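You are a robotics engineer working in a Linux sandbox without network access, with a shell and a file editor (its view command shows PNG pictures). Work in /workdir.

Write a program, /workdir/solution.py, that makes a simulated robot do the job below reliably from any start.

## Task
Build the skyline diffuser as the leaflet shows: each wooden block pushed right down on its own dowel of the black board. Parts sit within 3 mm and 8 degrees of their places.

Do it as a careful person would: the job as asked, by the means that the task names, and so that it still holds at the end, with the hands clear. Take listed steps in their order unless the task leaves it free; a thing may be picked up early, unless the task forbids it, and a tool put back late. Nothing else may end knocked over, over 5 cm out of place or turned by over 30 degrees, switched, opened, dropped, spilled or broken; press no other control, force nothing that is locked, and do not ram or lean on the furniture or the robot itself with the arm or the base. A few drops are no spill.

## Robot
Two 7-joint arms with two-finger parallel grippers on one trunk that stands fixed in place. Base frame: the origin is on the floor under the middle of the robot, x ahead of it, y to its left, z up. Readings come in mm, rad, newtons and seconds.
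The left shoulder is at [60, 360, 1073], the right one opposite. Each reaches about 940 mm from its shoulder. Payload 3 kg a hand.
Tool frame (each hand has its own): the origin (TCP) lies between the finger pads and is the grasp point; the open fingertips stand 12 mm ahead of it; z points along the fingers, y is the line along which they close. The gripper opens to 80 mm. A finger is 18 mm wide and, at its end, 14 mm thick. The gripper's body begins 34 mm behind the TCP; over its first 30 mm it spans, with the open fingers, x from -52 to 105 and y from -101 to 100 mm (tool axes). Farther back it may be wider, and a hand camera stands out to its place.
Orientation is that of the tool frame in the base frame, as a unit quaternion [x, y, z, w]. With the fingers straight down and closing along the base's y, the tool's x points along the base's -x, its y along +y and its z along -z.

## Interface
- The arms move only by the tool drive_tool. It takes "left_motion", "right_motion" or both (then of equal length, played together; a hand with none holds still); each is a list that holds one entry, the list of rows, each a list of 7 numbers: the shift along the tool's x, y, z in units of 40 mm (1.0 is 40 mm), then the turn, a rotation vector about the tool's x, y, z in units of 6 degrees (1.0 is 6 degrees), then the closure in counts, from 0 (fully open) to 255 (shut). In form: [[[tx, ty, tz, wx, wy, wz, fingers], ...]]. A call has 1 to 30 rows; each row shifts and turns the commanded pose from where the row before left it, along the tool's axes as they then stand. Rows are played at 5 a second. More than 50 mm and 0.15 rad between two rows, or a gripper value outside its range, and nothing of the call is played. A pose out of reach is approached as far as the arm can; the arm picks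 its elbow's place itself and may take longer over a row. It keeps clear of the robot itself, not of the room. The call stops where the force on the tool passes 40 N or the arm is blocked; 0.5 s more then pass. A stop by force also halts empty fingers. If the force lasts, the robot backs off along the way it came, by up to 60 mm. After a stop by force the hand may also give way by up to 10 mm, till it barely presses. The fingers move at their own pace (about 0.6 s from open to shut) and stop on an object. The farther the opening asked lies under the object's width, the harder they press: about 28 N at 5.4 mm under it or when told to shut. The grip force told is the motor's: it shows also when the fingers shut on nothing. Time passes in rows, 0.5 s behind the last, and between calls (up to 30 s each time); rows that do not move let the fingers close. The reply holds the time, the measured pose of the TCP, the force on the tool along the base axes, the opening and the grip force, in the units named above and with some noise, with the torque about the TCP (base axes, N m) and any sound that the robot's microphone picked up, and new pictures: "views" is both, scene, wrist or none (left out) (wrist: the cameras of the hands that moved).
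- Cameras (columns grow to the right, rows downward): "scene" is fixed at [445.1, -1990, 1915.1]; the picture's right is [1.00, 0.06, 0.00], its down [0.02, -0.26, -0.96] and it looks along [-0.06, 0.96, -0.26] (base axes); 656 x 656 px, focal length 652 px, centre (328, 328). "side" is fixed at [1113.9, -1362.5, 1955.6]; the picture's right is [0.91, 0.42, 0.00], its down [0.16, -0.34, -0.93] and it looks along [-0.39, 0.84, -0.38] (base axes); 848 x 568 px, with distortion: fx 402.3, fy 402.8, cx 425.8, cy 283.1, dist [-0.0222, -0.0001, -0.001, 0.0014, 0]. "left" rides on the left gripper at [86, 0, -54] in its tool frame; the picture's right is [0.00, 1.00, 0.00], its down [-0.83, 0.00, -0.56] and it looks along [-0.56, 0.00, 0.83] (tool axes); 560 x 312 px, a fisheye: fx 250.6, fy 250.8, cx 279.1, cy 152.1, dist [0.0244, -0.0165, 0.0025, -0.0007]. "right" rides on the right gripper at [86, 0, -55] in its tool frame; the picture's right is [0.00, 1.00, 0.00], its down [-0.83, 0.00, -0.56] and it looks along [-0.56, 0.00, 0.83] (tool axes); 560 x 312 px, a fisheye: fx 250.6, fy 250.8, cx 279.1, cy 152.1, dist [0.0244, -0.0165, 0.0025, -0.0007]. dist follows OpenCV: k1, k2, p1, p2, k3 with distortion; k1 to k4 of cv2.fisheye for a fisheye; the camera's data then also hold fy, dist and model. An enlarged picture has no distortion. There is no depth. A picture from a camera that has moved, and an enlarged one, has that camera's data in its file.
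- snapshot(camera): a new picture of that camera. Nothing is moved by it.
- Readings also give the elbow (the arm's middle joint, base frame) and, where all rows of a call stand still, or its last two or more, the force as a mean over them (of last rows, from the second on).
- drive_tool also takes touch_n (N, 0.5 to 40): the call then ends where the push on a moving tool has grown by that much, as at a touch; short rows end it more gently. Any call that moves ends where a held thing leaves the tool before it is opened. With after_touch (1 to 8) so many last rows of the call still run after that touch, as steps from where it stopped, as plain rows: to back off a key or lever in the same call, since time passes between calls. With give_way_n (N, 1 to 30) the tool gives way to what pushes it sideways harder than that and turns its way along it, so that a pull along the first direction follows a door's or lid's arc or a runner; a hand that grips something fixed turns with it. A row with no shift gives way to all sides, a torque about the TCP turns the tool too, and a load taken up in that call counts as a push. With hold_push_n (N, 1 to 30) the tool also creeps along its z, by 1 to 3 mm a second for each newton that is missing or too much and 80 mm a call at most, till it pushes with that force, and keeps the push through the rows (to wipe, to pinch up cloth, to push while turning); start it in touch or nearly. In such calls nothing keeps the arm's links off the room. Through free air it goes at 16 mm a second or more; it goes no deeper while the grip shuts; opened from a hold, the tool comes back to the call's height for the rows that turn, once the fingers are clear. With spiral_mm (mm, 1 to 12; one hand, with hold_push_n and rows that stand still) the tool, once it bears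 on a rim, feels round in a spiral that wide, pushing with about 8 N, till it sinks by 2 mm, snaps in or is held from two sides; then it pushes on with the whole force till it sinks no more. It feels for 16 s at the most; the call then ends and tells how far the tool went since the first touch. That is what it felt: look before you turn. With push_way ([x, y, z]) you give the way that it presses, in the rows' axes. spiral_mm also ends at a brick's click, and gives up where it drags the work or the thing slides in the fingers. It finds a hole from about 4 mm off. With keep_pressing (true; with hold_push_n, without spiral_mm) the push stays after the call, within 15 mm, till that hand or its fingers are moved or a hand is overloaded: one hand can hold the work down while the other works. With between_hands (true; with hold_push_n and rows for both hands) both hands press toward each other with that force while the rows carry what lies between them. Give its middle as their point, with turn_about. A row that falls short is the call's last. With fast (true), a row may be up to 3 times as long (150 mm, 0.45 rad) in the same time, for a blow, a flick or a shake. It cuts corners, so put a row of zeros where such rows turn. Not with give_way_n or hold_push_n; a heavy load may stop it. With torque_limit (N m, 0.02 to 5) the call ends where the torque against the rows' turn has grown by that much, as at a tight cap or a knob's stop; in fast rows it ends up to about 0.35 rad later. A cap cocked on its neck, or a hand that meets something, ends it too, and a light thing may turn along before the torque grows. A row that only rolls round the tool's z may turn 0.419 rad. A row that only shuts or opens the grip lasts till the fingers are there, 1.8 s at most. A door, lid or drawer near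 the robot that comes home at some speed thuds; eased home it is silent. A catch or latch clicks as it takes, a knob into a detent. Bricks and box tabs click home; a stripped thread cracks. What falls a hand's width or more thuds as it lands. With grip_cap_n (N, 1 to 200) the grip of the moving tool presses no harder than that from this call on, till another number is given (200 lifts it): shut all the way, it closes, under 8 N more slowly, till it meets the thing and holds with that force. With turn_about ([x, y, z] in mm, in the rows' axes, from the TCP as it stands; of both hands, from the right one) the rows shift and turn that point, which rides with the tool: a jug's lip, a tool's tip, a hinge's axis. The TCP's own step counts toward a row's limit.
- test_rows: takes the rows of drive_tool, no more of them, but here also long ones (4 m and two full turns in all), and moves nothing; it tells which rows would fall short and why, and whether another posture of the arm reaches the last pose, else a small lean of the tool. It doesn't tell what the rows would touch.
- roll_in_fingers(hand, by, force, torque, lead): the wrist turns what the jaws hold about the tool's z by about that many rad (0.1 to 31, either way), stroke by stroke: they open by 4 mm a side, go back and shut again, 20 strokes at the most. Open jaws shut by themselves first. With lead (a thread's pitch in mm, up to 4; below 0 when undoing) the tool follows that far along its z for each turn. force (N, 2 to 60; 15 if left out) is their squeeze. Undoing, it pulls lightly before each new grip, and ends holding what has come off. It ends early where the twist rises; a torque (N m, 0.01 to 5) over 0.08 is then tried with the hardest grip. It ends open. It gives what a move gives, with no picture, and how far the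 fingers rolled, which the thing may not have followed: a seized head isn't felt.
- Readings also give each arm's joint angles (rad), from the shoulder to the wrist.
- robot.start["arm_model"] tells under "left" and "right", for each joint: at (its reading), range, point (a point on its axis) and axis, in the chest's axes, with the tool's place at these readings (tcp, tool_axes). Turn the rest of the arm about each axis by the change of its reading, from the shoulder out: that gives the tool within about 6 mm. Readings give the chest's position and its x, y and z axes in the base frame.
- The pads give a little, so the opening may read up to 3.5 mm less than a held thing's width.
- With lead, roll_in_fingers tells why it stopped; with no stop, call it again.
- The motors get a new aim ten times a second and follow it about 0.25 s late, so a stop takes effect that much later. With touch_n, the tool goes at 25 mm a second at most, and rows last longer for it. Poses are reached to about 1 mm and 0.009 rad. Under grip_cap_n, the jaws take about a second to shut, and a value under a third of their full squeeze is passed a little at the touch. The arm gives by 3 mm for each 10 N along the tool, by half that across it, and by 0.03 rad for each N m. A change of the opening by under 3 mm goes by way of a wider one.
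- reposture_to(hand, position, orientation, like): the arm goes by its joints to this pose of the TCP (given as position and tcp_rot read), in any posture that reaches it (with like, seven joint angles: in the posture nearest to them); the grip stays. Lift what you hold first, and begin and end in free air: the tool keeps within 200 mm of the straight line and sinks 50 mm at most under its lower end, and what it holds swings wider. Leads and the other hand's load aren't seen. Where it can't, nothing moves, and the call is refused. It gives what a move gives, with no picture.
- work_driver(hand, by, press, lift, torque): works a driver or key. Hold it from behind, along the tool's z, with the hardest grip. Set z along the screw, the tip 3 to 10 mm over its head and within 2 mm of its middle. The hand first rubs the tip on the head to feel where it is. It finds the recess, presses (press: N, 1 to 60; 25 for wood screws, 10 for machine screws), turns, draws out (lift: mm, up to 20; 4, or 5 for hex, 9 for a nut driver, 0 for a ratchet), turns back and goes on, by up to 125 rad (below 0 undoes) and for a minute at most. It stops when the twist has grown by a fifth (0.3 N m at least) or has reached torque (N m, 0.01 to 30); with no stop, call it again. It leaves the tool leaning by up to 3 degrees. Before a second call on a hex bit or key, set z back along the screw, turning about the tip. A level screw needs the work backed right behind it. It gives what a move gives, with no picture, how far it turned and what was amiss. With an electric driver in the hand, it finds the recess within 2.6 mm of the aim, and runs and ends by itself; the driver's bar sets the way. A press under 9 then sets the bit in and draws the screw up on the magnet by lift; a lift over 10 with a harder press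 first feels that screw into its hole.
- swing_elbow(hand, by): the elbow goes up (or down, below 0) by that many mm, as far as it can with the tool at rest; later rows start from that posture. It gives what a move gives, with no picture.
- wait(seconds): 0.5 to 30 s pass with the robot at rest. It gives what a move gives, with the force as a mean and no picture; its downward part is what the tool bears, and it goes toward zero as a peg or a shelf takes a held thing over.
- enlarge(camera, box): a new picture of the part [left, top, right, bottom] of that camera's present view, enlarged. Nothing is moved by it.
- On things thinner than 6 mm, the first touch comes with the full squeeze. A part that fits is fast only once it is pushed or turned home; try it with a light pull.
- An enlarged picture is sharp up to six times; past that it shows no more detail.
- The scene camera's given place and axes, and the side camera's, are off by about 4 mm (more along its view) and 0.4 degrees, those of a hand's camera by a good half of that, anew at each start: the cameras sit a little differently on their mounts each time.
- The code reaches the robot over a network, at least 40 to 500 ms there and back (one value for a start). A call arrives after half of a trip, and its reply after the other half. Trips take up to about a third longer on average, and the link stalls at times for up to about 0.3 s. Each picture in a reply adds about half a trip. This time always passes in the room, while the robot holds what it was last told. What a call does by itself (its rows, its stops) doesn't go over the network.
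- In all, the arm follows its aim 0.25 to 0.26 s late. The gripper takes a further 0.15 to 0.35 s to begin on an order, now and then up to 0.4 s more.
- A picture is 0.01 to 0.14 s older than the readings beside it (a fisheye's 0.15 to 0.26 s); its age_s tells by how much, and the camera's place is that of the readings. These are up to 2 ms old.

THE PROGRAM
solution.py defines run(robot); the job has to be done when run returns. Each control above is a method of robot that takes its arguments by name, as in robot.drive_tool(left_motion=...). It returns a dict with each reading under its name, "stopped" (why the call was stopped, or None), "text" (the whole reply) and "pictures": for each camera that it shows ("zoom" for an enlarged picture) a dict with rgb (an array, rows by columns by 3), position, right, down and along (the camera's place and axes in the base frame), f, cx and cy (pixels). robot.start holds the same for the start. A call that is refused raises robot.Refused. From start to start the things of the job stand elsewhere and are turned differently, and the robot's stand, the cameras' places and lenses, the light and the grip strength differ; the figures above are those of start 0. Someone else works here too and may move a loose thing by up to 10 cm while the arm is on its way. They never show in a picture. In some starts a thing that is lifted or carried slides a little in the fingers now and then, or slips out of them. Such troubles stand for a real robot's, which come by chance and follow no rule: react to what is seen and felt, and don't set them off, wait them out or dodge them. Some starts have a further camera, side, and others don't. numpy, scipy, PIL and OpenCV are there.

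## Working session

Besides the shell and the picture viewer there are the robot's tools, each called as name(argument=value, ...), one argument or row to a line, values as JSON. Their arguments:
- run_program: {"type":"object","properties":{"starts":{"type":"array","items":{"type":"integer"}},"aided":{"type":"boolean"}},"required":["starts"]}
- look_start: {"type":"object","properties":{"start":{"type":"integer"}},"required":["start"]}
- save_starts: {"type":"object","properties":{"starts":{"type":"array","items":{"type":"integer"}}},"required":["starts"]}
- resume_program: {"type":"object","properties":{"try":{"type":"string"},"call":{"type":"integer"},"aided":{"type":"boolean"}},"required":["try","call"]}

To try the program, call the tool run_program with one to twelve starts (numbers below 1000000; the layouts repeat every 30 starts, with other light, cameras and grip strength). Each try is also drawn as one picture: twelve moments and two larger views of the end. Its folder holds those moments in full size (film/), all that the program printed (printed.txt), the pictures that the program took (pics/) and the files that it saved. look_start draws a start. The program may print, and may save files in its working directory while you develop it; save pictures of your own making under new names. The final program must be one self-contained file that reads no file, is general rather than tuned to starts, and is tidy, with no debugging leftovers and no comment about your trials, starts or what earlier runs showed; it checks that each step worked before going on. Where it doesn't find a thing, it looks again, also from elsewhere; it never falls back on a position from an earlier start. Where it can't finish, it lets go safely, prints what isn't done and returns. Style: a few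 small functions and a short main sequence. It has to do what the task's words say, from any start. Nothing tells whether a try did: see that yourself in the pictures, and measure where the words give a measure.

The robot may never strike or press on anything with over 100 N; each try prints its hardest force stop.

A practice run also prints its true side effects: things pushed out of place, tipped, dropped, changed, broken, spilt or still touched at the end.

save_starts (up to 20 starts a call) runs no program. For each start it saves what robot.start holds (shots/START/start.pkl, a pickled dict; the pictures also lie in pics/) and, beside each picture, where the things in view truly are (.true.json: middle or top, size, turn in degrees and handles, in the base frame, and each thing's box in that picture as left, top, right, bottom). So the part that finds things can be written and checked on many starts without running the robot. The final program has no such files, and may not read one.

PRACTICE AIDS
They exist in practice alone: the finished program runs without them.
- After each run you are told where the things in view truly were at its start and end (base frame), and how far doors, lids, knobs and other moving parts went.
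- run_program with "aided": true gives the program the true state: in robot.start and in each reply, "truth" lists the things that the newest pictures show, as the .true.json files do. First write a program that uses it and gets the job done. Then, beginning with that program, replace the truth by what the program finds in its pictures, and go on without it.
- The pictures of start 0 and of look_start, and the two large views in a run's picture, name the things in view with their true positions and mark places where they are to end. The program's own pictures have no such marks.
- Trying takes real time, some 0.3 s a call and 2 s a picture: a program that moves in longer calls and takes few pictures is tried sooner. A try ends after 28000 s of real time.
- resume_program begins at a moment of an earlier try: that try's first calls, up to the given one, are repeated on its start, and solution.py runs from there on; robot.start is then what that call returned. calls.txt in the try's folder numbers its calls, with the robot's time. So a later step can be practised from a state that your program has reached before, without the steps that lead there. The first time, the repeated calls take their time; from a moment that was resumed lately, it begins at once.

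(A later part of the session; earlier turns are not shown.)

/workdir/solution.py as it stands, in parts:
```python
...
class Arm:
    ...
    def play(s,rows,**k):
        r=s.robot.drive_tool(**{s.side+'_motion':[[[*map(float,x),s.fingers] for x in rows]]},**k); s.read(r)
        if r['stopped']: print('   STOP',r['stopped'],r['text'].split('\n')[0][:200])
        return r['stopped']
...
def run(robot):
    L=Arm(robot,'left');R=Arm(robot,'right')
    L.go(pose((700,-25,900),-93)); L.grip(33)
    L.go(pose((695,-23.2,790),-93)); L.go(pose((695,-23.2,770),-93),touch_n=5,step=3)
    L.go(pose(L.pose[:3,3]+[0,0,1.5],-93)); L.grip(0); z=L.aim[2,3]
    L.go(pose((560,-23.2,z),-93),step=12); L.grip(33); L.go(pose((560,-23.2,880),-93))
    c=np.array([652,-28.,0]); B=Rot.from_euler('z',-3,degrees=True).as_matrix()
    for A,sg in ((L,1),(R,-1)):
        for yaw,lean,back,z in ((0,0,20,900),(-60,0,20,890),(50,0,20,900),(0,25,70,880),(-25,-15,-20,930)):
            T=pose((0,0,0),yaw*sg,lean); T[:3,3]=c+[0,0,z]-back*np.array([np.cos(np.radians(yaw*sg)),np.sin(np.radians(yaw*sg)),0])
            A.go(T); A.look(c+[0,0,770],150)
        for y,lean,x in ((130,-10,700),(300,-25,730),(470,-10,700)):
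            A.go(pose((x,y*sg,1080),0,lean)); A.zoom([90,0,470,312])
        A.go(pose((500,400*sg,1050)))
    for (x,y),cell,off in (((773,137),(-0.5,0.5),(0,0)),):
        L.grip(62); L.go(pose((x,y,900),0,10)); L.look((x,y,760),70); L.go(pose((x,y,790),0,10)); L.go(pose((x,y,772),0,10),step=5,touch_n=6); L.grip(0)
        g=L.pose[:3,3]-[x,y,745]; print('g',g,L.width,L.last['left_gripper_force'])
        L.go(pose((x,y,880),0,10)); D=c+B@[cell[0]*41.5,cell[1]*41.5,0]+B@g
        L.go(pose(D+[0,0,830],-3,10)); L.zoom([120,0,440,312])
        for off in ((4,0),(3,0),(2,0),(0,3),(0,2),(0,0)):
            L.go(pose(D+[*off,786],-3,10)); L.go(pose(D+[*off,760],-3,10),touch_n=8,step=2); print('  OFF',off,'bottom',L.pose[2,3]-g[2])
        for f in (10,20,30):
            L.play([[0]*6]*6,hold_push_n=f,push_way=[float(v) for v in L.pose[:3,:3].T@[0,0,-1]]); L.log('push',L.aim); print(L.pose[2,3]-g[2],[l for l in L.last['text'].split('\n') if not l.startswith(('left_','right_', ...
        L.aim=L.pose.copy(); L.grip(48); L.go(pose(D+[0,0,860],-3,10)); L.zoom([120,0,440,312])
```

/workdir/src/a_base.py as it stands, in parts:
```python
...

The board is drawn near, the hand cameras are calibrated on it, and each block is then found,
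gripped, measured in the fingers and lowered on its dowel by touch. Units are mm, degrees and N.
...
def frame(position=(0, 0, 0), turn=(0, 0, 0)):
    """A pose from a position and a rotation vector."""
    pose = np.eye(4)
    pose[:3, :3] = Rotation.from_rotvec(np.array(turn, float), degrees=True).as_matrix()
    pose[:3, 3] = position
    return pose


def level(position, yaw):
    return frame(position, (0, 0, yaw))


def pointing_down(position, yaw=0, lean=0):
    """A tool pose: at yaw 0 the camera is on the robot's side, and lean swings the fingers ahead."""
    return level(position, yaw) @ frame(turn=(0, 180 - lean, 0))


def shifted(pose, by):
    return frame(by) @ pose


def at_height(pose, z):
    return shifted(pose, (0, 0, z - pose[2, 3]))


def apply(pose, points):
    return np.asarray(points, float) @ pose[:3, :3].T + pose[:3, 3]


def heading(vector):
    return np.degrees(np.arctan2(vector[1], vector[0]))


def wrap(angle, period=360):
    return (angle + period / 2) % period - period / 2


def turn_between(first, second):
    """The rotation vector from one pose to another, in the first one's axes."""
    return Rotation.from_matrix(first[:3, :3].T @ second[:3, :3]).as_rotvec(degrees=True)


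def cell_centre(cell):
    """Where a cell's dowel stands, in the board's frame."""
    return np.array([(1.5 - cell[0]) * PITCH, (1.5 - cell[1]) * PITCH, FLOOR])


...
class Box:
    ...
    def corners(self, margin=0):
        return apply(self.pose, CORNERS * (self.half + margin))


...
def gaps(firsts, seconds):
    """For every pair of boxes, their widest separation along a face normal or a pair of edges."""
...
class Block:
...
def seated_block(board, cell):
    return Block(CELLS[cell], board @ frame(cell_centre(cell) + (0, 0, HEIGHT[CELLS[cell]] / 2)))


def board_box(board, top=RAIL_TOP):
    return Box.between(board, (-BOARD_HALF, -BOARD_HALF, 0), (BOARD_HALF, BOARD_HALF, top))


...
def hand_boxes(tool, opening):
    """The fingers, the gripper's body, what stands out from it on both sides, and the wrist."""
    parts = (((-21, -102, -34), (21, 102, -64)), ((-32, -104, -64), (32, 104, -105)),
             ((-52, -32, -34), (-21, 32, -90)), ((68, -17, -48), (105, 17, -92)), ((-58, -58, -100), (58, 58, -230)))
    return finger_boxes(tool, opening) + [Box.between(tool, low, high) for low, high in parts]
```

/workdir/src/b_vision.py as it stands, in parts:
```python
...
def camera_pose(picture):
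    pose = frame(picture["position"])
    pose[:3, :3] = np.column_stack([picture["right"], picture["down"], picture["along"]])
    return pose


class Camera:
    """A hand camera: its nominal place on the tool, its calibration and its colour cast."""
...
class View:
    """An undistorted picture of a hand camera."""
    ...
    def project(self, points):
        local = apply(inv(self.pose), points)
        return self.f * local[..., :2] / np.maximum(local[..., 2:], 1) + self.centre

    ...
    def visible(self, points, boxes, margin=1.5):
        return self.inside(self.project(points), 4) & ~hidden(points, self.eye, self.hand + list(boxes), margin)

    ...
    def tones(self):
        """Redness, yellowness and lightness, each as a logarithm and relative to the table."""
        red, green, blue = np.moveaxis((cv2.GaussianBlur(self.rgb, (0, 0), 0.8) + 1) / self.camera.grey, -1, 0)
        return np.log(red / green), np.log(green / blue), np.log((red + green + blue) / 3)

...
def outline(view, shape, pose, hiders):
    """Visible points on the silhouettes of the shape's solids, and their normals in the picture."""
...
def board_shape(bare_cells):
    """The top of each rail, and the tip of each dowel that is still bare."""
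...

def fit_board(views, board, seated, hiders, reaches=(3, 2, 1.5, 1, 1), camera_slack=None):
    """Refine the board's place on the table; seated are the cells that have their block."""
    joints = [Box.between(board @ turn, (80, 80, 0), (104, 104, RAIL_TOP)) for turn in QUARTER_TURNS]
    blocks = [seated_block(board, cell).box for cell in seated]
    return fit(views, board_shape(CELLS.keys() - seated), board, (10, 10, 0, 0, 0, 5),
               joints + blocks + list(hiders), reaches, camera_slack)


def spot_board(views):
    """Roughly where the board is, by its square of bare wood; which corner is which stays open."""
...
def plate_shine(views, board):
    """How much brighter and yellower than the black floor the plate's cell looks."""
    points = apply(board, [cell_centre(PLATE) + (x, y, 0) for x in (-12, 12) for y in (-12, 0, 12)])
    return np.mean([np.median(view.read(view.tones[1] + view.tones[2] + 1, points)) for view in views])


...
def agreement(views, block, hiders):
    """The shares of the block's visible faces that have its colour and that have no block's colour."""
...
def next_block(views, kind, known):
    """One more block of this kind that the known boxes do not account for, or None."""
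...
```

```bash
cd /workdir; cat > src/c_arm.py <<'E'

# ---------------------------------------------------------------- the arms

class Mishap(Exception):
    """A step did not work out; the table has to be looked at again."""


class Arm:
    """One arm with its gripper and camera. aim is the pose that it was last told to take."""

    def __init__(self, robot, side):
        self.robot, self.side = robot, side
        self.read(robot.start)
        self.aim = self.pose
        self.fingers = 0
        self.holding = False
        self.shoulder = np.add(robot.start["chest position"], robot.start["arm_model"][side]["point"][1])
        self.camera = Camera(inv(self.pose) @ camera_pose(robot.start["pictures"][side]))

    def read(self, reply):
        self.pose = frame(reply[f"{self.side}_position"])
        self.pose[:3, :3] = Rotation.from_quat(reply[f"{self.side}_tcp_rot"]).as_matrix()
        self.opening = reply[f"{self.side}_grip_width"]

    def twist(self, tool):
        """How far the hand is turned from the arm's own direction, in the sense of its last joint."""
        turned = heading(tool[:3, 1]) - 90 - heading(tool[:3, 3] - self.shoulder)
        return wrap(SIDES[self.side] * turned + 45) - 45

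    def spare_reach(self, tool):
        """How much farther the wrist could be from the shoulder with the tool in this pose."""
        along = tool[:3, 2]
        out = tool[:3, 3] - 207 * along - self.shoulder
        return 719 - np.hypot(out @ along, norm(np.cross(out, along)) - 88)

    def between(self, start, end, step):
        """Poses along a straight move, on which the hand turns the way that its last joint allows."""
        swing = wrap(heading(end[:3, 3] - self.shoulder) - heading(start[:3, 3] - self.shoulder))
        yaw = SIDES[self.side] * (self.twist(end) - self.twist(start)) + swing
        tilt = turn_between(start, level((0, 0, 0), -yaw) @ end)
        shift = end[:3, 3] - start[:3, 3]
        count = int(np.ceil(max(norm(shift) / step, (abs(yaw) + norm(tilt)) / 7.5, 1)))
        upright = frame(-start[:3, 3]) @ start
        return [level(start[:3, 3] + part * shift, part * yaw) @ upright @ frame(turn=part * tilt)
                for part in np.arange(1, count + 1) / count]

    def rows(self, poses):
        return [[*np.round((inv(last) @ pose)[:3, 3] / 40, 6).tolist(),
                 *np.round(turn_between(last, pose) / 6, 5).tolist(), self.fingers]
                for last, pose in zip([self.aim] + poses, poses)]

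    def route(self, goals, step):
        return [pose for start, end in zip([self.aim, *goals], goals) for pose in self.between(start, end, step)]

    def play(self, poses, **options):
        """Drive through these poses; returns why the call was stopped, if it was."""
        reply = self.robot.drive_tool(**{f"{self.side}_motion": [self.rows(poses)]}, **options)
        self.read(reply)
        self.aim = poses[-1]
        if self.holding and not 30 < self.opening < 48:
            self.holding = False
            self.aim = self.pose
            raise Mishap("a block slipped out of the fingers")
        return reply["stopped"]

    def trust_reading(self):
        """Bring aim within the arm's usual error of where the tool really is."""
        off = self.aim[:3, 3] - self.pose[:3, 3]
        turned = np.clip(turn_between(self.pose, self.aim), -0.45, 0.45)
        self.aim = shifted(self.pose, np.clip(off, -0.9, 0.9)) @ frame(turn=turned)

    def go(self, *goals, step=35, **options):
        """Move straight from goal to goal; returns why the move was stopped, if it was."""
        poses = self.route(goals, step) + [goals[-1]]
        for first in range(0, len(poses), 30):
            stopped = self.play(poses[first:first + 30], **options)
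            if stopped:
                self.aim = self.pose
                return stopped
        self.trust_reading()
        return None

    def move(self, *goals, step=35):
        """A move through free air, which has to arrive."""
        stopped = self.go(*goals, step=step)
        if stopped or norm((self.pose - goals[-1])[:3, 3]) > 8:
            raise Mishap(f"the {self.side} arm did not arrive: {stopped or 'out of reach'}")

    def rise(self, z):
        return at_height(self.aim, max(z, self.aim[2, 3]))

    def can_follow(self, *goals):
        poses = self.route(goals, 100)
        poses = poses[::-1][::len(poses) // 30 + 1][::-1]
        return "fall short" not in self.robot.test_rows(**{f"{self.side}_motion": [self.rows(poses)]})["text"]

    def push_down(self, force, rows=5, **options):
        down = (self.aim[:3, :3].T @ (0, 0, -1)).round(4).tolist()
        self.play([self.aim] * rows, hold_push_n=force, push_way=down, **options)
        self.aim = self.pose

    def open(self, opening):
        self.holding = False
        self.fingers = round(255 * (1 - opening / 80))
        self.play([self.aim] * 2)

    def shut(self):
        self.fingers = 255
        self.play([self.aim] * 3)

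    def look(self, half_width=190):
        """A sharp picture of the middle of the camera's field."""
        box = [280 - half_width, max(156 - half_width, 0), 280 + half_width, min(156 + half_width, 312)]
        return View(self.robot.enlarge(camera=self.side, box=box)["pictures"]["zoom"], self.camera, self.opening)


# ---------------------------------------------------------------- choosing grips

APPROACH_OPENING, RELEASE_OPENING = 50, 45
LEAST_GAP = 1.5
FURNITURE = [Box.between(np.eye(4), (300, -900, 600), (1300, 900, TABLE)),
             Box.between(np.eye(4), (WORK_X[1] + 5, -900, TABLE), (1300, 900, TABLE + 70)),
             Box.between(np.eye(4), (WORK_X[1] + 45, -900, TABLE), (1300, 900, TABLE + 280))]


def grips(kind):
    """Ways to hold a block, each as its cost and the tool's pose in the block's frame."""
    half = HEIGHT[kind] / 2
    ways = [(0.3 * abs(lean) + 1.5 * (8 - depth) + 2 * back, pointing_down((-back, 0, half - depth), 0, lean))
            for lean in (-10, 0, 10, 20, 30) for depth in (8, 5, 2) for back in (0, 4)]
    ways += [(40 + 0.1 * abs(z), pointing_down((0, 0, z), 0, sign * lean))
             for sign in (-1, 1) for lean in range(45, 181, 15) for z in (half - 12, 0, 12 - half)]
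    block = [Block(kind, np.eye(4)).box]
    return [(cost, grip) for cost, grip in ways if gaps(hand_boxes(grip, WIDTH + 10), block).min() > 3]


GRIPS = {kind: grips(kind) for kind in HEIGHT}


def tool_cost(arm, tool, opening, obstacles):
    """How awkward a tool pose is for this arm; infinite if it is out of reach or would hit something."""
    reach = min(arm.spare_reach(tool), arm.spare_reach(at_height(tool, TABLE + 240)) + 5)
    twist = arm.twist(tool)
    if tool[2, 2] > -0.49 or reach < 8 or not -170 < twist < 105:
        return np.inf
    gap = gaps(hand_boxes(tool, opening), obstacles).min()
    if gap < LEAST_GAP:
        return np.inf
    return 4 * max(7 - gap, 0) + 0.5 * max(35 - reach, 0) + 0.08 * abs(twist) + 30 * max(tool[2, 2] + 0.8, 0)


def holds(arms, block, obstacles, opening=APPROACH_OPENING):
    """For each arm and grip with which this block can be held where it is: the cost and the tool's pose."""
    near = FURNITURE + [box for box in obstacles if norm((box.pose - block.pose)[:2, 3]) < 230 + norm(box.half[:2])]
    found = {}
    for index, (cost, grip) in enumerate(GRIPS[block.kind]):
        tools = [block.pose @ turn @ grip for turn in QUARTER_TURNS]
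        tools = [tool for tool in tools if tool[2, 2] < -0.49]
        for arm, tool in itertools.product(arms, tools):
            total = cost / 2 + tool_cost(arm, tool, opening, near)
            if total < found.get((arm, index), (np.inf,))[0]:
                found[arm, index] = (total, tool)
    return found


@dataclass
class Carry:
    """One trip of a block in one grip: to a cell of the board, or else to a place on the table."""
    cost: float
    arm: Arm
    block: Block
    pick: np.ndarray
    put: np.ndarray
    cell: tuple = None


def carries(block, picks, puts, cell=None):
    """The trips that the holds at both ends allow, cheapest first."""
    shared = picks.keys() & puts.keys()
    trips = [Carry(picks[key][0] + puts[key][0], key[0], block, picks[key][1], puts[key][1], cell) for key in shared]
    return sorted(trips, key=lambda trip: trip.cost)

E
cat > src/d_job.py <<'E'

# ---------------------------------------------------------------- what is on the table

class Table:
    """What is known about the board and the blocks."""

    def __init__(self):
        self.board = None
        self.seated = set()
        self.loose = []
        self.views = []

    def blocks(self, but=None):
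        return [seated_block(self.board, cell) for cell in self.seated] + [b for b in self.loose if b is not but]

    def boxes(self, but=None, board_top=DOWEL_TIP):
        return [board_box(self.board, board_top)] + [block.box for block in self.blocks(but)]

    def open_cells(self, kind):
        return [cell for cell in CELLS if CELLS[cell] == kind and cell not in self.seated]

    def skyline(self):
        """The height of the tallest thing."""
        return max([TABLE + DOWEL_TIP] + [block.top for block in self.blocks()])

    def find_board(self, views):
        rough = spot_board(views)
        rough = max((rough @ turn for turn in QUARTER_TURNS), key=lambda board: plate_shine(views, board))
        if self.seated:
            rough = min((rough @ turn for turn in QUARTER_TURNS), key=lambda b: norm(turn_between(b, self.board)))
        board, share = fit_board(views, rough, self.seated, [], (5, 4, 3, 2, 1.5, 1))
        if share < 0.35:
            raise Mishap("the board was not found")
        self.board = board

    def find_blocks(self, views):
        """Find the loose blocks anew."""
        self.views, self.loose = views, []
        for kind in reversed(HEIGHT):
            for _ in self.open_cells(kind):
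                block = next_block(views, kind, self.boxes())
                if block is None:
                    break
                self.loose.append(block)
        for block in self.loose:
            block.pose, _ = fit(views, block.shape, block.pose, (3, 3, 3, 2, 2, 4), self.boxes(block), (2, 1.5, 1))

    def confirm(self, view, target):
        """Refine the blocks around the target in a close picture; they all have to be where they were."""
        for block in self.loose:
            if norm((block.pose - target.pose)[:2, 3]) > 130:
                continue
            slack = np.abs(block.pose[:3, :3].T @ [(3, 0), (3, 0), (0.5, 4)])
            pose, share = fit([view], block.shape, block.pose, slack.T.ravel(), self.boxes(block))
            if share > 0.5:
                block.pose = pose
            own, plain = agreement([view], block, self.boxes(block))
            if plain > 0.4 or block is target and (share < 0.4 or own < 0.4):
                raise Mishap(f"a {block.kind} block is not where it was")

    def is_bare(self, place):
        """Whether the pictures show only the table top around this place."""
        points = np.array([(place[0] + x, place[1] + y, TABLE) for x in range(-40, 41, 8) for y in range(-40, 41, 8)])
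        shown, bare = np.zeros(len(points), bool), np.zeros(len(points), bool)
        for view in self.views:
            seen = view.visible(points, self.boxes())
            shown |= seen
            bare |= seen & view.read(view.plain & (view.tones[2] > -0.55), points)
        return shown.mean() > 0.8 and bare[shown].mean() > 0.98

    def free_places(self, block):
        """Roomy places on the table for this block, the nearest and roomiest first."""
        places = np.array([(x, y) for x in range(WORK_X[0] + 65, WORK_X[1] - 80, 35) for y in range(*WORK_Y, 35)])
        posts = [Box(frame((*place, TABLE + 20)), np.array([0, 0, 20])) for place in places]
        room = gaps(posts, self.boxes(block)).min(1)
        order = np.argsort(0.1 * norm(places - block.pose[:2, 3], axis=1) - np.minimum(room, 130))
        return [places[i] for i in order if room[i] > 55 and self.is_bare(places[i])]


# ---------------------------------------------------------------- deciding on the next trip

def seat_holds(arms, table, cell):
    return holds(arms, seated_block(table.board, cell), table.boxes(board_top=RAIL_TOP), RELEASE_OPENING)


def direct_trips(arms, table, kind):
    """Trips straight to a dowel, with blocks and cells paired so that the most of them can go that way."""
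    blocks, cells = [block for block in table.loose if block.kind == kind], table.open_cells(kind)
    picks = [holds(arms, block, table.boxes(block)) for block in blocks]
    puts = [seat_holds(arms, table, cell) for cell in cells]
    trips = [[carries(block, pick, put, cell) for cell, put in zip(cells, puts)] for block, pick in zip(blocks, picks)]
    sideways = [[abs(block.pose[1, 3] - apply(table.board, cell_centre(cell))[1]) for cell in cells] for block in blocks]
    costs = np.array([[some[0].cost if some else 1000 for some in line] for line in trips]) + np.square(sideways) / 1e4
    pairs = sorted(zip(*linear_sum_assignment(costs)), key=lambda pair: costs[pair])
    return [trip for i, j in pairs for trip in trips[i][j][:4]]


def stopovers(arms, table, block, goals):
    """Trips to a free place from which the block can get to one of the goal holds; any place if there are none."""
    picks = holds(arms, block, table.boxes(block))
    for place in table.free_places(block)[:40] if picks else []:
        for yaw in (0, 30, 60):
            there = Block(block.kind, level((*place, TABLE + HEIGHT[block.kind] / 2), yaw))
            puts = holds(arms, there, table.boxes(block))
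            if goals is None or any(puts.keys() & goal.keys() for goal in goals):
                yield from carries(block, picks, puts)[:2]


def blockers(arms, table, block):
    """The loose blocks that are in the way of the least hindered grip on this one."""
    others = [other for other in table.loose if other is not block]
    fixed = [board_box(table.board, DOWEL_TIP)] + [seated_block(table.board, cell).box for cell in table.seated]
    options = []
    for cost, tool in holds(arms, block, fixed).values() if others else []:
        gap = gaps(hand_boxes(tool, APPROACH_OPENING), [other.box for other in others]).min(0)
        options.append((100 * (gap < LEAST_GAP).sum() + cost, [b for b, g in zip(others, gap) if g < LEAST_GAP]))
    return min(options, key=lambda option: option[0])[1] if options else []


def possible_trips(arms, table, kind):
    """Trips that bring this step forward: to a dowel, else by way of the table, else clearing the way."""
    blocks = [block for block in table.loose if block.kind == kind]
    if not blocks:
        raise Mishap(f"a {kind} block was not found")
    yield from direct_trips(arms, table, kind)
    goals = [seat_holds(arms, table, cell) for cell in table.open_cells(kind)]
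    for block in blocks:
        yield from stopovers(arms, table, block, goals)
    for block in blocks:
        for other in blockers(arms, table, block):
            yield from stopovers(arms, table, other, None)


# ---------------------------------------------------------------- the work

class Job:
    def __init__(self, robot):
        self.arms = [Arm(robot, side) for side in SIDES]
        self.table = Table()

    def park(self, arm):
        home = pointing_down((500, 380 * SIDES[arm.side], TABLE + 300))
        if norm((arm.aim - home)[:3, 3]) > 20:
            arm.move(arm.rise(TABLE + 220), home)

    def take_turn(self, arm):
        """Get the other arm out of this one's way."""
        for other in self.arms:
            if other is not arm:
                self.park(other)

    def survey(self):
        """Look over the whole table from six places, and find the board and the loose blocks."""
        views = []
        for arm in self.arms:
            self.take_turn(arm)
            arm.open(80)
            for y in (90, 290, 490):
                arm.move(arm.rise(TABLE + 220), pointing_down((735, y * SIDES[arm.side], TABLE + 330), 0, -5))
                views.append(arm.look())
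        self.table.find_board(views[::3])
        self.table.find_blocks(views)

    def draw_board_near(self):
        """Slide the board toward the robot by its near rail, since the far dowels are out of reach."""
        board = self.table.board
        way = np.array([BOARD_X - board[0, 3], 0, 0])
        arm = self.arms[0 if board[1, 3] > 0 else 1]
        facing = min((board @ turn for turn in QUARTER_TURNS), key=lambda pose: abs(heading(pose[:3, 0])))
        grip = facing @ pointing_down((-(BOARD_HALF + RAIL_INSIDE) / 2, 0, FLOOR + 14), -90 * SIDES[arm.side])
        self.take_turn(arm)
        arm.open(34)
        arm.move(arm.rise(TABLE + 220), at_height(grip, TABLE + 160), shifted(grip, (0, 0, 20)))
        arm.go(shifted(grip, (0, 0, -6)), step=3, touch_n=4)
        arm.move(shifted(arm.aim, (0, 0, 1.5)))
        arm.shut()
        if not 12 < arm.opening < 20:
            raise Mishap("the board's rail was missed")
        arm.go(shifted(arm.aim, way), step=12)
        self.table.board = shifted(board, ((arm.pose - grip)[0, 3], 0, 0))
        arm.open(34)
        arm.move(arm.rise(TABLE + 160))

    def calibrate(self, arm):
        """Find how the camera really sits on the hand, from pictures of the board from several sides."""
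        self.take_turn(arm)
        arm.open(80)
        views = []
        for yaw, lean, back, z in ((-65, 0, 20, 160), (0, 25, 70, 150), (-20, -15, -10, 190), (50, 0, 20, 160)):
            stand = level(self.table.board[:3, 3], yaw * SIDES[arm.side]) @ pointing_down((-back, 0, z), 0, lean)
            arm.move(arm.rise(TABLE + 160), stand)
            views.append(arm.look(150))
        others = [block.box for block in self.table.loose]
        board, share = fit_board(views, self.table.board, self.table.seated, others, (6, 5, 4, 3, 2, 1.5, 1, 1, 1),
                                 camera_slack=(3, 3, 4, 0.4, 0.4, 0.4))
        if share < 0.7:
            arm.camera.correction = np.eye(4)
            raise Mishap("the camera could not be calibrated")
        self.table.board = board

    def over(self, tool, block_bottom):
        """This tool pose, raised until a block held with its bottom at the given height clears everything."""
        lowest = min([block_bottom] + [box.corners()[:, 2].min() for box in hand_boxes(tool, WIDTH)])
        return shifted(tool, (0, 0, self.table.skyline() + 20 - lowest))

    def choose(self, kind):
        for trip in itertools.islice(possible_trips(self.arms, self.table, kind), 40):
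            high = TABLE + 200
            if trip.arm.can_follow(at_height(trip.pick, high), trip.pick, at_height(trip.pick, high),
                                   at_height(trip.put, high), trip.put):
                return trip
        raise Mishap(f"no way was found to handle a {kind} block")

    def pick(self, trip):
        """Look at the block from close by, grip it and lift it; returns its pose in the tool's frame."""
        arm, block = trip.arm, trip.block
        grip = inv(block.pose) @ trip.pick
        self.take_turn(arm)
        arm.open(APPROACH_OPENING)
        above = self.over(trip.pick, trip.pick[2, 3] - 25)
        arm.move(arm.rise(above[2, 3]), at_height(above, max(above[2, 3], arm.aim[2, 3])), above)
        self.table.confirm(arm.look(), block)
        tool = block.pose @ grip
        arm.move(at_height(tool, above[2, 3]), shifted(tool, (0, 0, 45)))
        if arm.go(tool, step=5, touch_n=6) and arm.pose[2, 3] > tool[2, 3] + 3:
            raise Mishap("the hand met something beside the block")
        arm.shut()
        if not 36 < arm.opening < 43:
            raise Mishap("the block was not gripped")
        arm.holding = True
        held = inv(arm.pose) @ block.pose
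        held[1, 3] = 0
        self.table.loose.remove(block)
        arm.move(self.over(arm.aim, block.bottom), step=25)
        return held

    def measure(self, view, kind, held):
        """The block's pose in the tool's frame as a picture shows it; it may have slid or swung."""
        block, found = Block(kind, held), []
        slack = np.abs(held[:3, :3].T @ [(5, 1), (0.7, 6), (5, 1)]).T.ravel()
        for x, z, swing in itertools.product((0, -5, 5), (0, 6, -5, 12), (0, -8, 8)):
            start = view.tool @ frame(turn=(0, swing, 0)) @ shifted(held, (x, 0, z))
            found.append(fit([view], block.shape, start, slack, reaches=(3, 2, 1.5, 1, 0.7)))
            if found[-1][1] > 0.85:
                break
        pose, share = max(found, key=lambda pair: pair[1])
        return inv(view.tool) @ pose, share

    def set_down(self, arm, kind, held, put):
        """Stand the held block on the table with the tool near this pose, and let go."""
        there = Block(kind, put @ held)
        above = self.over(put, there.bottom)
        arm.move(arm.rise(above[2, 3]), above, shifted(put, (0, 0, 15)))
        arm.go(shifted(put, (0, 0, -8)), step=3, touch_n=4)
        there.pose = arm.pose @ held
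        arm.open(APPROACH_OPENING)
        self.table.loose.append(there)
        arm.move(self.over(arm.aim, arm.aim[2, 3] - 25))

    def aim_at(self, trip, held):
        """Look at the held block and the board together; returns held anew and the tool's pose at the seat."""
        arm, table, kind = trip.arm, self.table, trip.block.kind
        facing = level(table.board[:3, 3], heading(trip.put[:3, 1]) - 90)
        stand = shifted(trip.put, np.r_[(apply(facing, (-25, 0, 0)) - trip.put[:3, 3])[:2], 0])
        stand = self.over(stand, TABLE + FLOOR)
        arm.move(arm.rise(stand[2, 3]), stand, step=30)
        view = arm.look(160)
        held, share = self.measure(view, kind, held)
        hiders = [Block(kind, view.tool @ held).box] + [block.box for block in table.loose]
        board, board_share = fit_board([view], table.board, table.seated, hiders)
        if share < 0.5 or board_share < 0.55:
            return held, None
        table.board = board
        tools = [seated_block(board, trip.cell).pose @ turn @ inv(held) for turn in QUARTER_TURNS]
        return held, min(tools, key=lambda tool: norm(turn_between(tool, trip.put)))

    def lower(self, arm, tool, cell):
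        """Feel the held block down between its neighbours and over its dowel; tells whether it got down."""
        beside = [HEIGHT[CELLS[other]] for other in self.table.seated if np.abs(np.subtract(other, cell)).max() == 1]
        rim = max([DOWEL_TIP - FLOOR] + beside)
        arm.move(at_height(tool, arm.aim[2, 3]), shifted(tool, (0, 0, rim + 15)))
        arm.move(shifted(tool, (0, 0, rim + 4)))
        for _ in range(4):
            arm.go(shifted(tool, (0, 0, -4)), step=4, touch_n=8)
            proud = arm.pose[2, 3] - tool[2, 3]
            if proud < 2.5:
                return True
            arm.move(shifted(tool, (0, 0, proud + 4)))
        return False

    def seat(self, trip, held):
        arm, kind = trip.arm, trip.block.kind
        for _ in range(4):
            held, tool = self.aim_at(trip, held)
            if tool is None or not self.lower(arm, tool, trip.cell):
                continue
            arm.push_down(15)
            view = arm.look(160)
            held, _ = self.measure(view, kind, held)
            if norm((view.tool @ held - seated_block(self.table.board, trip.cell).pose)[:3, 3]) < 3:
                arm.open(RELEASE_OPENING)
                self.table.seated.add(trip.cell)
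                arm.move(self.over(arm.aim, arm.aim[2, 3] - 25))
                return
        self.set_down(arm, kind, held, trip.pick)
        raise Mishap(f"a {kind} block would not go on its dowel")

    def advance(self, kind):
        """Make one trip toward having all blocks of this kind on the board."""
        trip = self.choose(kind)
        held = self.pick(trip)
        if trip.cell:
            self.seat(trip, held)
        else:
            self.set_down(trip.arm, trip.block.kind, held, trip.put)

    def recover(self):
        for arm in self.arms:
            if arm.fingers == 255:
                arm.open(APPROACH_OPENING)
            arm.go(arm.rise(TABLE + 220))
        self.survey()


def run(robot):
    job = Job(robot)
    job.survey()
    job.draw_board_near()
    for arm in job.arms:
        job.calibrate(arm)
    mishaps = 0
    for kind in HEIGHT:
        while job.table.open_cells(kind):
            try:
                job.advance(kind)
            except Mishap as mishap:
                print(mishap)
                mishaps += 1
                if mishaps > 3:
                    return
                job.recover()
    for arm in job.arms:
        job.park(arm)
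E
cat > src/z_dev.py <<'E'


# ================= development wrapper (not part of the solution) =================
import time as _time, traceback as _tb, pickle as _pk, builtins as _bi
np.set_printoptions(precision=1, suppress=True, linewidth=170)
_LOG = []
def _log(*a): _LOG.append(' '.join(str(x) for x in a))
def _p(T): return f'{np.round(T[:3,3],1)} y{heading(T[:3,0]):.1f} t{np.degrees(np.arccos(np.clip(abs(T[2,2]),-1,1))):.1f}'
_N = dict(calls=0, t=0, pic=0)
_VIEWS = []
def _wrap(owner, name, after):
    f = getattr(owner, name) if owner is not None else globals()[name]
    def g(*a, **k):
        r = f(*a, **k); after(r, *a, **k); return r
    if owner is None: globals()[name] = g
    else: setattr(owner, name, g)
class _Robot:
    def __init__(s, r): s.r = r; s.start = r.start; s.Refused = r.Refused
    def __getattr__(s, n):
        f = getattr(s.r, n)
        def g(**k):
            r = f(**k); _N['calls'] += 1; _N['t'] = r.get('t', _N['t'])
            extra = [l for l in r['text'].split('\n') if not l.startswith(('left_', 'right_', 'chest', 't:', 'left joints', 'right joints', 'stopped in', 'every row', 'stops so', 'truth'))]
            if n == 'drive_tool':
                h = 'left' if 'left_motion' in k else 'right'
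                _log(f"   c{_N['calls']} {_N['t']} {h[0]} {r[h+'_position']} F{r[h+'_force']} w{r[h+'_grip_width']} g{r[h+'_gripper_force']}", {a: b for a, b in k.items() if 'motion' not in a and a != 'push_way'} or '', ('STOP ' + r['stopped'][:110].replace('the force on the tool changed by as much as was asked','touch')[:90]) if r['stopped'] else '', extra or '')
            elif n == 'test_rows' and extra: _log(f"   c{_N['calls']} test", extra[0][:200])
            return r
        return g
def _look(v, arm, *a):
    v.n = _N['pic']; _N['pic'] += 1; v.marks = []; _VIEWS.append(v); _log(f"   c{_N['calls']} look #{v.n} {arm.side[0]}")
_wrap(Arm, 'look', _look)
def _overlay(v, things, name):
    im = np.clip((v.rgb / 255) ** .8 * 275, 0, 255).astype('u1')
    for shape, pose, hid in things:
        pts, _ = outline(v, shape, pose, hid)
        for p in v.project(apply(pose, pts))[::2]: cv2.circle(im, tuple(int(x * 16) for x in p), 10, (0, 255, 0), -1, cv2.LINE_AA, 4)
    cv2.imwrite(f'v{v.n:03d}_{name}.jpg', im[:, :, ::-1])
def _scene(t): return [(b.shape, b.pose, t.boxes(b)) for b in t.loose] + [(board_shape(CELLS.keys() - t.seated), t.board, [b.box for b in t.blocks()])]
def _surv(r, t, views, *a):
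    _log('SURVEY board', _p(t.board), len(t.loose), '+', len(t.seated), '; '.join(f'{b.kind} {_p(b.pose)}' for b in t.loose))
    for v in views: _overlay(v, _scene(t), 'survey')
_wrap(Table, 'find_blocks', _surv)
_wrap(None, 'fit_board', lambda r, views, board, *a, **k: _log('  board', _p(r[0]), 'share %.2f' % r[1], 'moved', (r[0] - board)[:2, 3]))
_wrap(Job, 'calibrate', lambda r, j, arm: _log('CALIB', arm.side, arm.camera.correction[:3, 3], np.round(turn_between(np.eye(4), arm.camera.correction), 2).tolist()))
_wrap(Job, 'choose', lambda t, *a: _log('TRIP', t.arm.side, t.block.kind, _p(t.block.pose), '->', t.cell, 'cost %.0f' % t.cost, 'pick', _p(t.pick), 'put', _p(t.put)))
def _conf(r, t, v, b): _log('  close', _p(b.pose)); _overlay(v, _scene(t), 'close')
_wrap(Table, 'confirm', _conf)
def _meas(r, j, v, kind, held, *a):
    _log('  held', r[0][:3, 3], 'change', (r[0] - held)[:3, 3], held[:3,:3] @ turn_between(held, r[0]), 'share %.2f' % r[1], 'world', _p(v.tool @ r[0])); _overlay(v, [(Block(kind, held).shape, v.tool @ r[0], [])] + _scene(j.table)[-1:], 'held')
    v.held = (kind, held, r[0])
_wrap(Job, 'measure', _meas)
_init = Mishap.__init__
def _mis(s, *a): _init(s, *a); _log('MISHAP', *a)
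Mishap.__init__ = _mis
_run = run
def run(robot):
    t0 = _time.process_time()
    try: _run(_Robot(robot))
    except Exception: _log(_tb.format_exc()); print(_tb.format_exc()[-600:])
    finally:
        _log('cpu', round(_time.process_time() - t0))
        open('log.txt', 'w').write('\n'.join(_LOG) + '\n')
        _pk.dump([dict(n=v.n, given=v.given, corr=v.camera.correction, place=v.camera.place, grey=v.camera.grey, held=getattr(v, 'held', None), hand=np.array([norm((v.hand[0].pose - v.hand[3].pose)[:3, 3]) - 14])) for v in _VIEWS], open('views.pkl', 'wb'))
E
cat > mk.sh <<'E'
#!/bin/bash
cd /workdir; if [ "$1" = final ]; then cat src/[a-d]_*.py > solution.py; else cat src/[a-d]_*.py src/z_dev.py $1 > solution.py; fi; python3 -c "import solution" && wc -l solution.py
E
chmod +x mk.sh; ./mk.sh
```

```text
1055 solution.py
```

run_program(
  starts=[0],
)

```text
start 0: the program ran to its end; ended at 580 s after 254 calls; force stops 0; side effects: none; picture: runs/009_start0/film.png
truly, at the start (base frame, mm): dowel board middle [787.0, -28.0, 760.0], turned -93.0 degrees; cream block middle [773.0, 137.0, 760.0], turned -90.0 degrees; cream block middle [762.0, -231.0, 760.0], turned -80.0 degrees; cream block middle [773.0, 281.0, 760.0], turned -90.0 degrees; cream block middle [786.0, -373.0, 760.0], turned -80.0 degrees; orange block middle [774.0, -302.0, 772.0], turned -80.0 degrees; orange block middle [773.0, 209.0, 772.0], turned -90.0 degrees; orange block middle [798.0, -444.0, 772.0], turned -80.0 degrees; brown block middle [773.0, 353.0, 785.0], turned -90.0 degrees; brown block middle [847.0, 137.0, 785.0], turned -90.0 degrees; brown block middle [834.0, -219.0, 785.0], turned -80.0 degrees; brown block middle [847.0, 281.0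, 785.0], turned -90.0 degrees; teal block middle [859.0, -360.0, 797.0], turned -80.0 degrees; teal block middle [847.0, -289.0, 797.0], turned -80.0 degrees; teal block middle [847.0, 209.0, 797.0], turned -90.0 degrees; teal block middle [871.0, -431.0, 797.0], turned -80.0 degrees
truly, at the end (base frame, mm): dowel board middle [665.0, -30.0, 760.0], turned -93.0 degrees; cream block middle [646.0, -9.0, 780.0], turned -93.0 degrees; cream block middle [602.0, -48.0, 780.0], turned -93.0 degrees; cream block middle [689.0, 31.0, 780.0], turned -93.0 degrees; cream block middle [724.0, -96.0, 780.0], turned -93.0 degrees; orange block middle [727.0, -54.0, 792.0], turned -3.0 degrees; orange block middle [687.0, -11.0, 792.0], turned -93.0 degrees; orange block middle [641.0, -91.0, 792.0], turned -93.0 degrees; brown block middle [784.0, 470.0, 780.0], turned -90.0 degrees; brown block middle [847.0, 137.0, 785.0], turned -90.0 degrees; brown block middle [834.0, -219.0, 785.0], turned -80.0 degrees; brown block middle [847.0, 281.0, 785.0], turned -90.0 degrees; teal block middle [859.0, -360.0, 797.0], turned -80.0 degrees; teal block middle [847.0, -289.0, 797.0], turned -80.0 degrees; teal block middle [847.0, 209.0, 797.0], turned -90.0 degrees; teal block middle [871.0, -431.0, 797.0], turned -80.0 degrees
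the left arm did not arrive: out of reach
the left arm did not arrive: out of reach
the right arm did not arrive: out of reach
the left arm did not arrive: out of reach
```

```bash
cd /workdir; ls; cat mk.sh; wc -l src/*; ls runs; cat src/a_base.py
```

```text
mk.sh
pics
runs
shots
solution.py
src
start0
tmp
#!/bin/bash
cd /workdir; if [ "$1" = final ]; then cat src/[a-d]_*.py > solution.py; else cat src/[a-d]_*.py src/z_dev.py $1 > solution.py; fi; python3 -c "import solution" && wc -l solution.py
  178 src/a_base.py
  288 src/b_vision.py
  182 src/c_arm.py
  343 src/d_job.py
   64 src/z_dev.py
 1055 total
002_start1
004_start0
004_start1
004_start8
005_start0
006_start0
007_start0
008_start0
009_start0
"""Build the skyline diffuser: every block goes down on its dowel, shortest blocks first.

The board is drawn near, the hand cameras are calibrated on it, and each block is then found,
gripped, measured in the fingers and lowered on its dowel by touch. Units are mm, degrees and N.
Poses are 4 x 4 matrices in the base frame unless a name says otherwise.
"""
import itertools
from dataclasses import dataclass
from functools import cached_property

import cv2
import numpy as np
from numpy.linalg import inv, norm
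from scipy.optimize import linear_sum_assignment
from scipy.spatial.transform import Rotation

# The kit: the leaflet's steps with each block's height, and its plan "from above".
HEIGHT = {"cream": 30, "orange": 55, "brown": 80, "teal": 105}
PLAN = [["teal", "brown", "orange", "cream"],
        ["cream", "orange", "brown", "teal"],
        ["brown", "cream", "teal", "orange"],
        ["plate", "teal", "cream", "brown"]]
CELLS = {(row, col): kind for row, line in enumerate(PLAN) for col, kind in enumerate(line) if kind in HEIGHT}
PLATE = (3, 0)
WIDTH, PITCH = 40, 41.5
BOARD_HALF, RAIL_INSIDE = 100, 83.4
FLOOR, RAIL_TOP, DOWEL_TIP = 25, 33, 41  # heights over the board's foot

# The table: its height, the strip that is worked on, and where both arms reach the whole board.
TABLE = 740
WORK_X, WORK_Y = (545, 945), (-650, 700)
BOARD_X = 660

SIDES = {"left": 1, "right": -1}


class Trouble(Exception):
    """The job cannot go on."""


# ---------------------------------------------------------------- geometry

def frame(position=(0, 0, 0), turn=(0, 0, 0)):
    """A pose from a position and a rotation vector."""
    pose = np.eye(4)
    pose[:3, :3] = Rotation.from_rotvec(np.array(turn, float), degrees=True).as_matrix()
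    pose[:3, 3] = position
    return pose


def level(position, yaw):
    return frame(position, (0, 0, yaw))


def pointing_down(position, yaw=0, lean=0):
    """A tool pose: at yaw 0 the camera is on the robot's side, and lean swings the fingers ahead."""
    return level(position, yaw) @ frame(turn=(0, 180 - lean, 0))


def shifted(pose, by):
    return frame(by) @ pose


def at_height(pose, z):
    return shifted(pose, (0, 0, z - pose[2, 3]))


def apply(pose, points):
    return np.asarray(points, float) @ pose[:3, :3].T + pose[:3, 3]


def heading(vector):
    return np.degrees(np.arctan2(vector[1], vector[0]))


def wrap(angle, period=360):
    return (angle + period / 2) % period - period / 2


def turn_between(first, second):
    """The rotation vector from one pose to another, in the first one's axes."""
    return Rotation.from_matrix(first[:3, :3].T @ second[:3, :3]).as_rotvec(degrees=True)


def cell_centre(cell):
    """Where a cell's dowel stands, in the board's frame."""
    return np.array([(1.5 - cell[0]) * PITCH, (1.5 - cell[1]) * PITCH, FLOOR])


CORNERS = np.array(list(itertools.product((-1, 1), repeat=3)))
QUARTER_TURNS = [level((0, 0, 0), yaw) for yaw in (0, 90, 180, 270)]


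@dataclass(eq=False)
class Box:
    pose: np.ndarray  # of its middle
    half: np.ndarray

    @classmethod
    def between(cls, pose, low, high):
        return cls(pose @ frame(np.add(low, high) / 2), np.abs(np.subtract(high, low)) / 2)

    def corners(self, margin=0):
        return apply(self.pose, CORNERS * (self.half + margin))


def hidden(points, eye, boxes, margin):
    """Which of the points lie behind one of the boxes, or in it, as seen from eye."""
    poses, half = np.array([box.pose for box in boxes]), np.array([box.half for box in boxes])[:, None] + margin
    start = (eye - poses[:, None, :3, 3]) @ poses[:, :3, :3]
    rays = (points - eye) @ poses[:, :3, :3] + 1e-9
    near, far = (-half - start) / rays, (half - start) / rays
    enters, leaves = np.minimum(near, far).max(2), np.maximum(near, far).min(2)
    return ((enters < leaves) & (enters < 1) & (leaves > 0)).any(0)


def gaps(firsts, seconds):
    """For every pair of boxes, their widest separation along a face normal or a pair of edges."""
    a, b = np.array([box.pose for box in firsts])[:, None], np.array([box.pose for box in seconds])[None]
    a, b = np.broadcast_arrays(a, b)
    axes_a, axes_b = a[..., :3, :3].swapaxes(-1, -2), b[..., :3, :3].swapaxes(-1, -2)
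    crossed = np.cross(axes_a[:, :, :, None], axes_b[:, :, None]).reshape(*a.shape[:2], 9, 3)
    length = norm(crossed, axis=-1, keepdims=True)
    crossed = np.where(length > 1e-3, crossed / np.maximum(length, 1e-3), axes_a[:, :, :1])
    axes = np.concatenate([axes_a, axes_b, crossed], axis=2)
    spread = (np.abs(axes @ a[..., :3, :3]) * np.array([box.half for box in firsts])[:, None, None]).sum(-1)
    spread += (np.abs(axes @ b[..., :3, :3]) * np.array([box.half for box in seconds])[None, :, None]).sum(-1)
    return (np.abs(axes @ (b - a)[..., :3, 3:])[..., 0] - spread).max(-1)


@dataclass(eq=False)
class Block:
    kind: str
    pose: np.ndarray  # of its middle, with z pointing away from the hole

    @property
    def half(self):
        return np.array([WIDTH, WIDTH, HEIGHT[self.kind]]) / 2

    @property
    def box(self):
        return Box(self.pose, self.half)

    @property
    def top(self):
        return self.box.corners()[:, 2].max()

    @property
    def bottom(self):
        return self.box.corners()[:, 2].min()

    @property
    def shape(self):
        """The block as one convex solid with eased edges."""
        return [np.vstack([CORNERS * (self.half - 0.8 * (1 - axis)) for axis in np.eye(3)])]


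def seated_block(board, cell):
    return Block(CELLS[cell], board @ frame(cell_centre(cell) + (0, 0, HEIGHT[CELLS[cell]] / 2)))


def board_box(board, top=RAIL_TOP):
    return Box.between(board, (-BOARD_HALF, -BOARD_HALF, 0), (BOARD_HALF, BOARD_HALF, top))


def finger_boxes(tool, opening):
    """Each finger as three steps, since it thickens toward the hand."""
    steps = ((12, -4, 14), (-4, -16, 19), (-16, -34, 24.5))
    return [Box.between(tool, (-9.5, side * opening / 2, low), (9.5, side * (opening / 2 + thick), high))
            for side in (-1, 1) for low, high, thick in steps]


def hand_boxes(tool, opening):
    """The fingers, the gripper's body, what stands out from it on both sides, and the wrist."""
    parts = (((-21, -102, -34), (21, 102, -64)), ((-32, -104, -64), (32, 104, -105)),
             ((-52, -32, -34), (-21, 32, -90)), ((68, -17, -48), (105, 17, -92)), ((-58, -58, -100), (58, 58, -230)))
    return finger_boxes(tool, opening) + [Box.between(tool, low, high) for low, high in parts]
```

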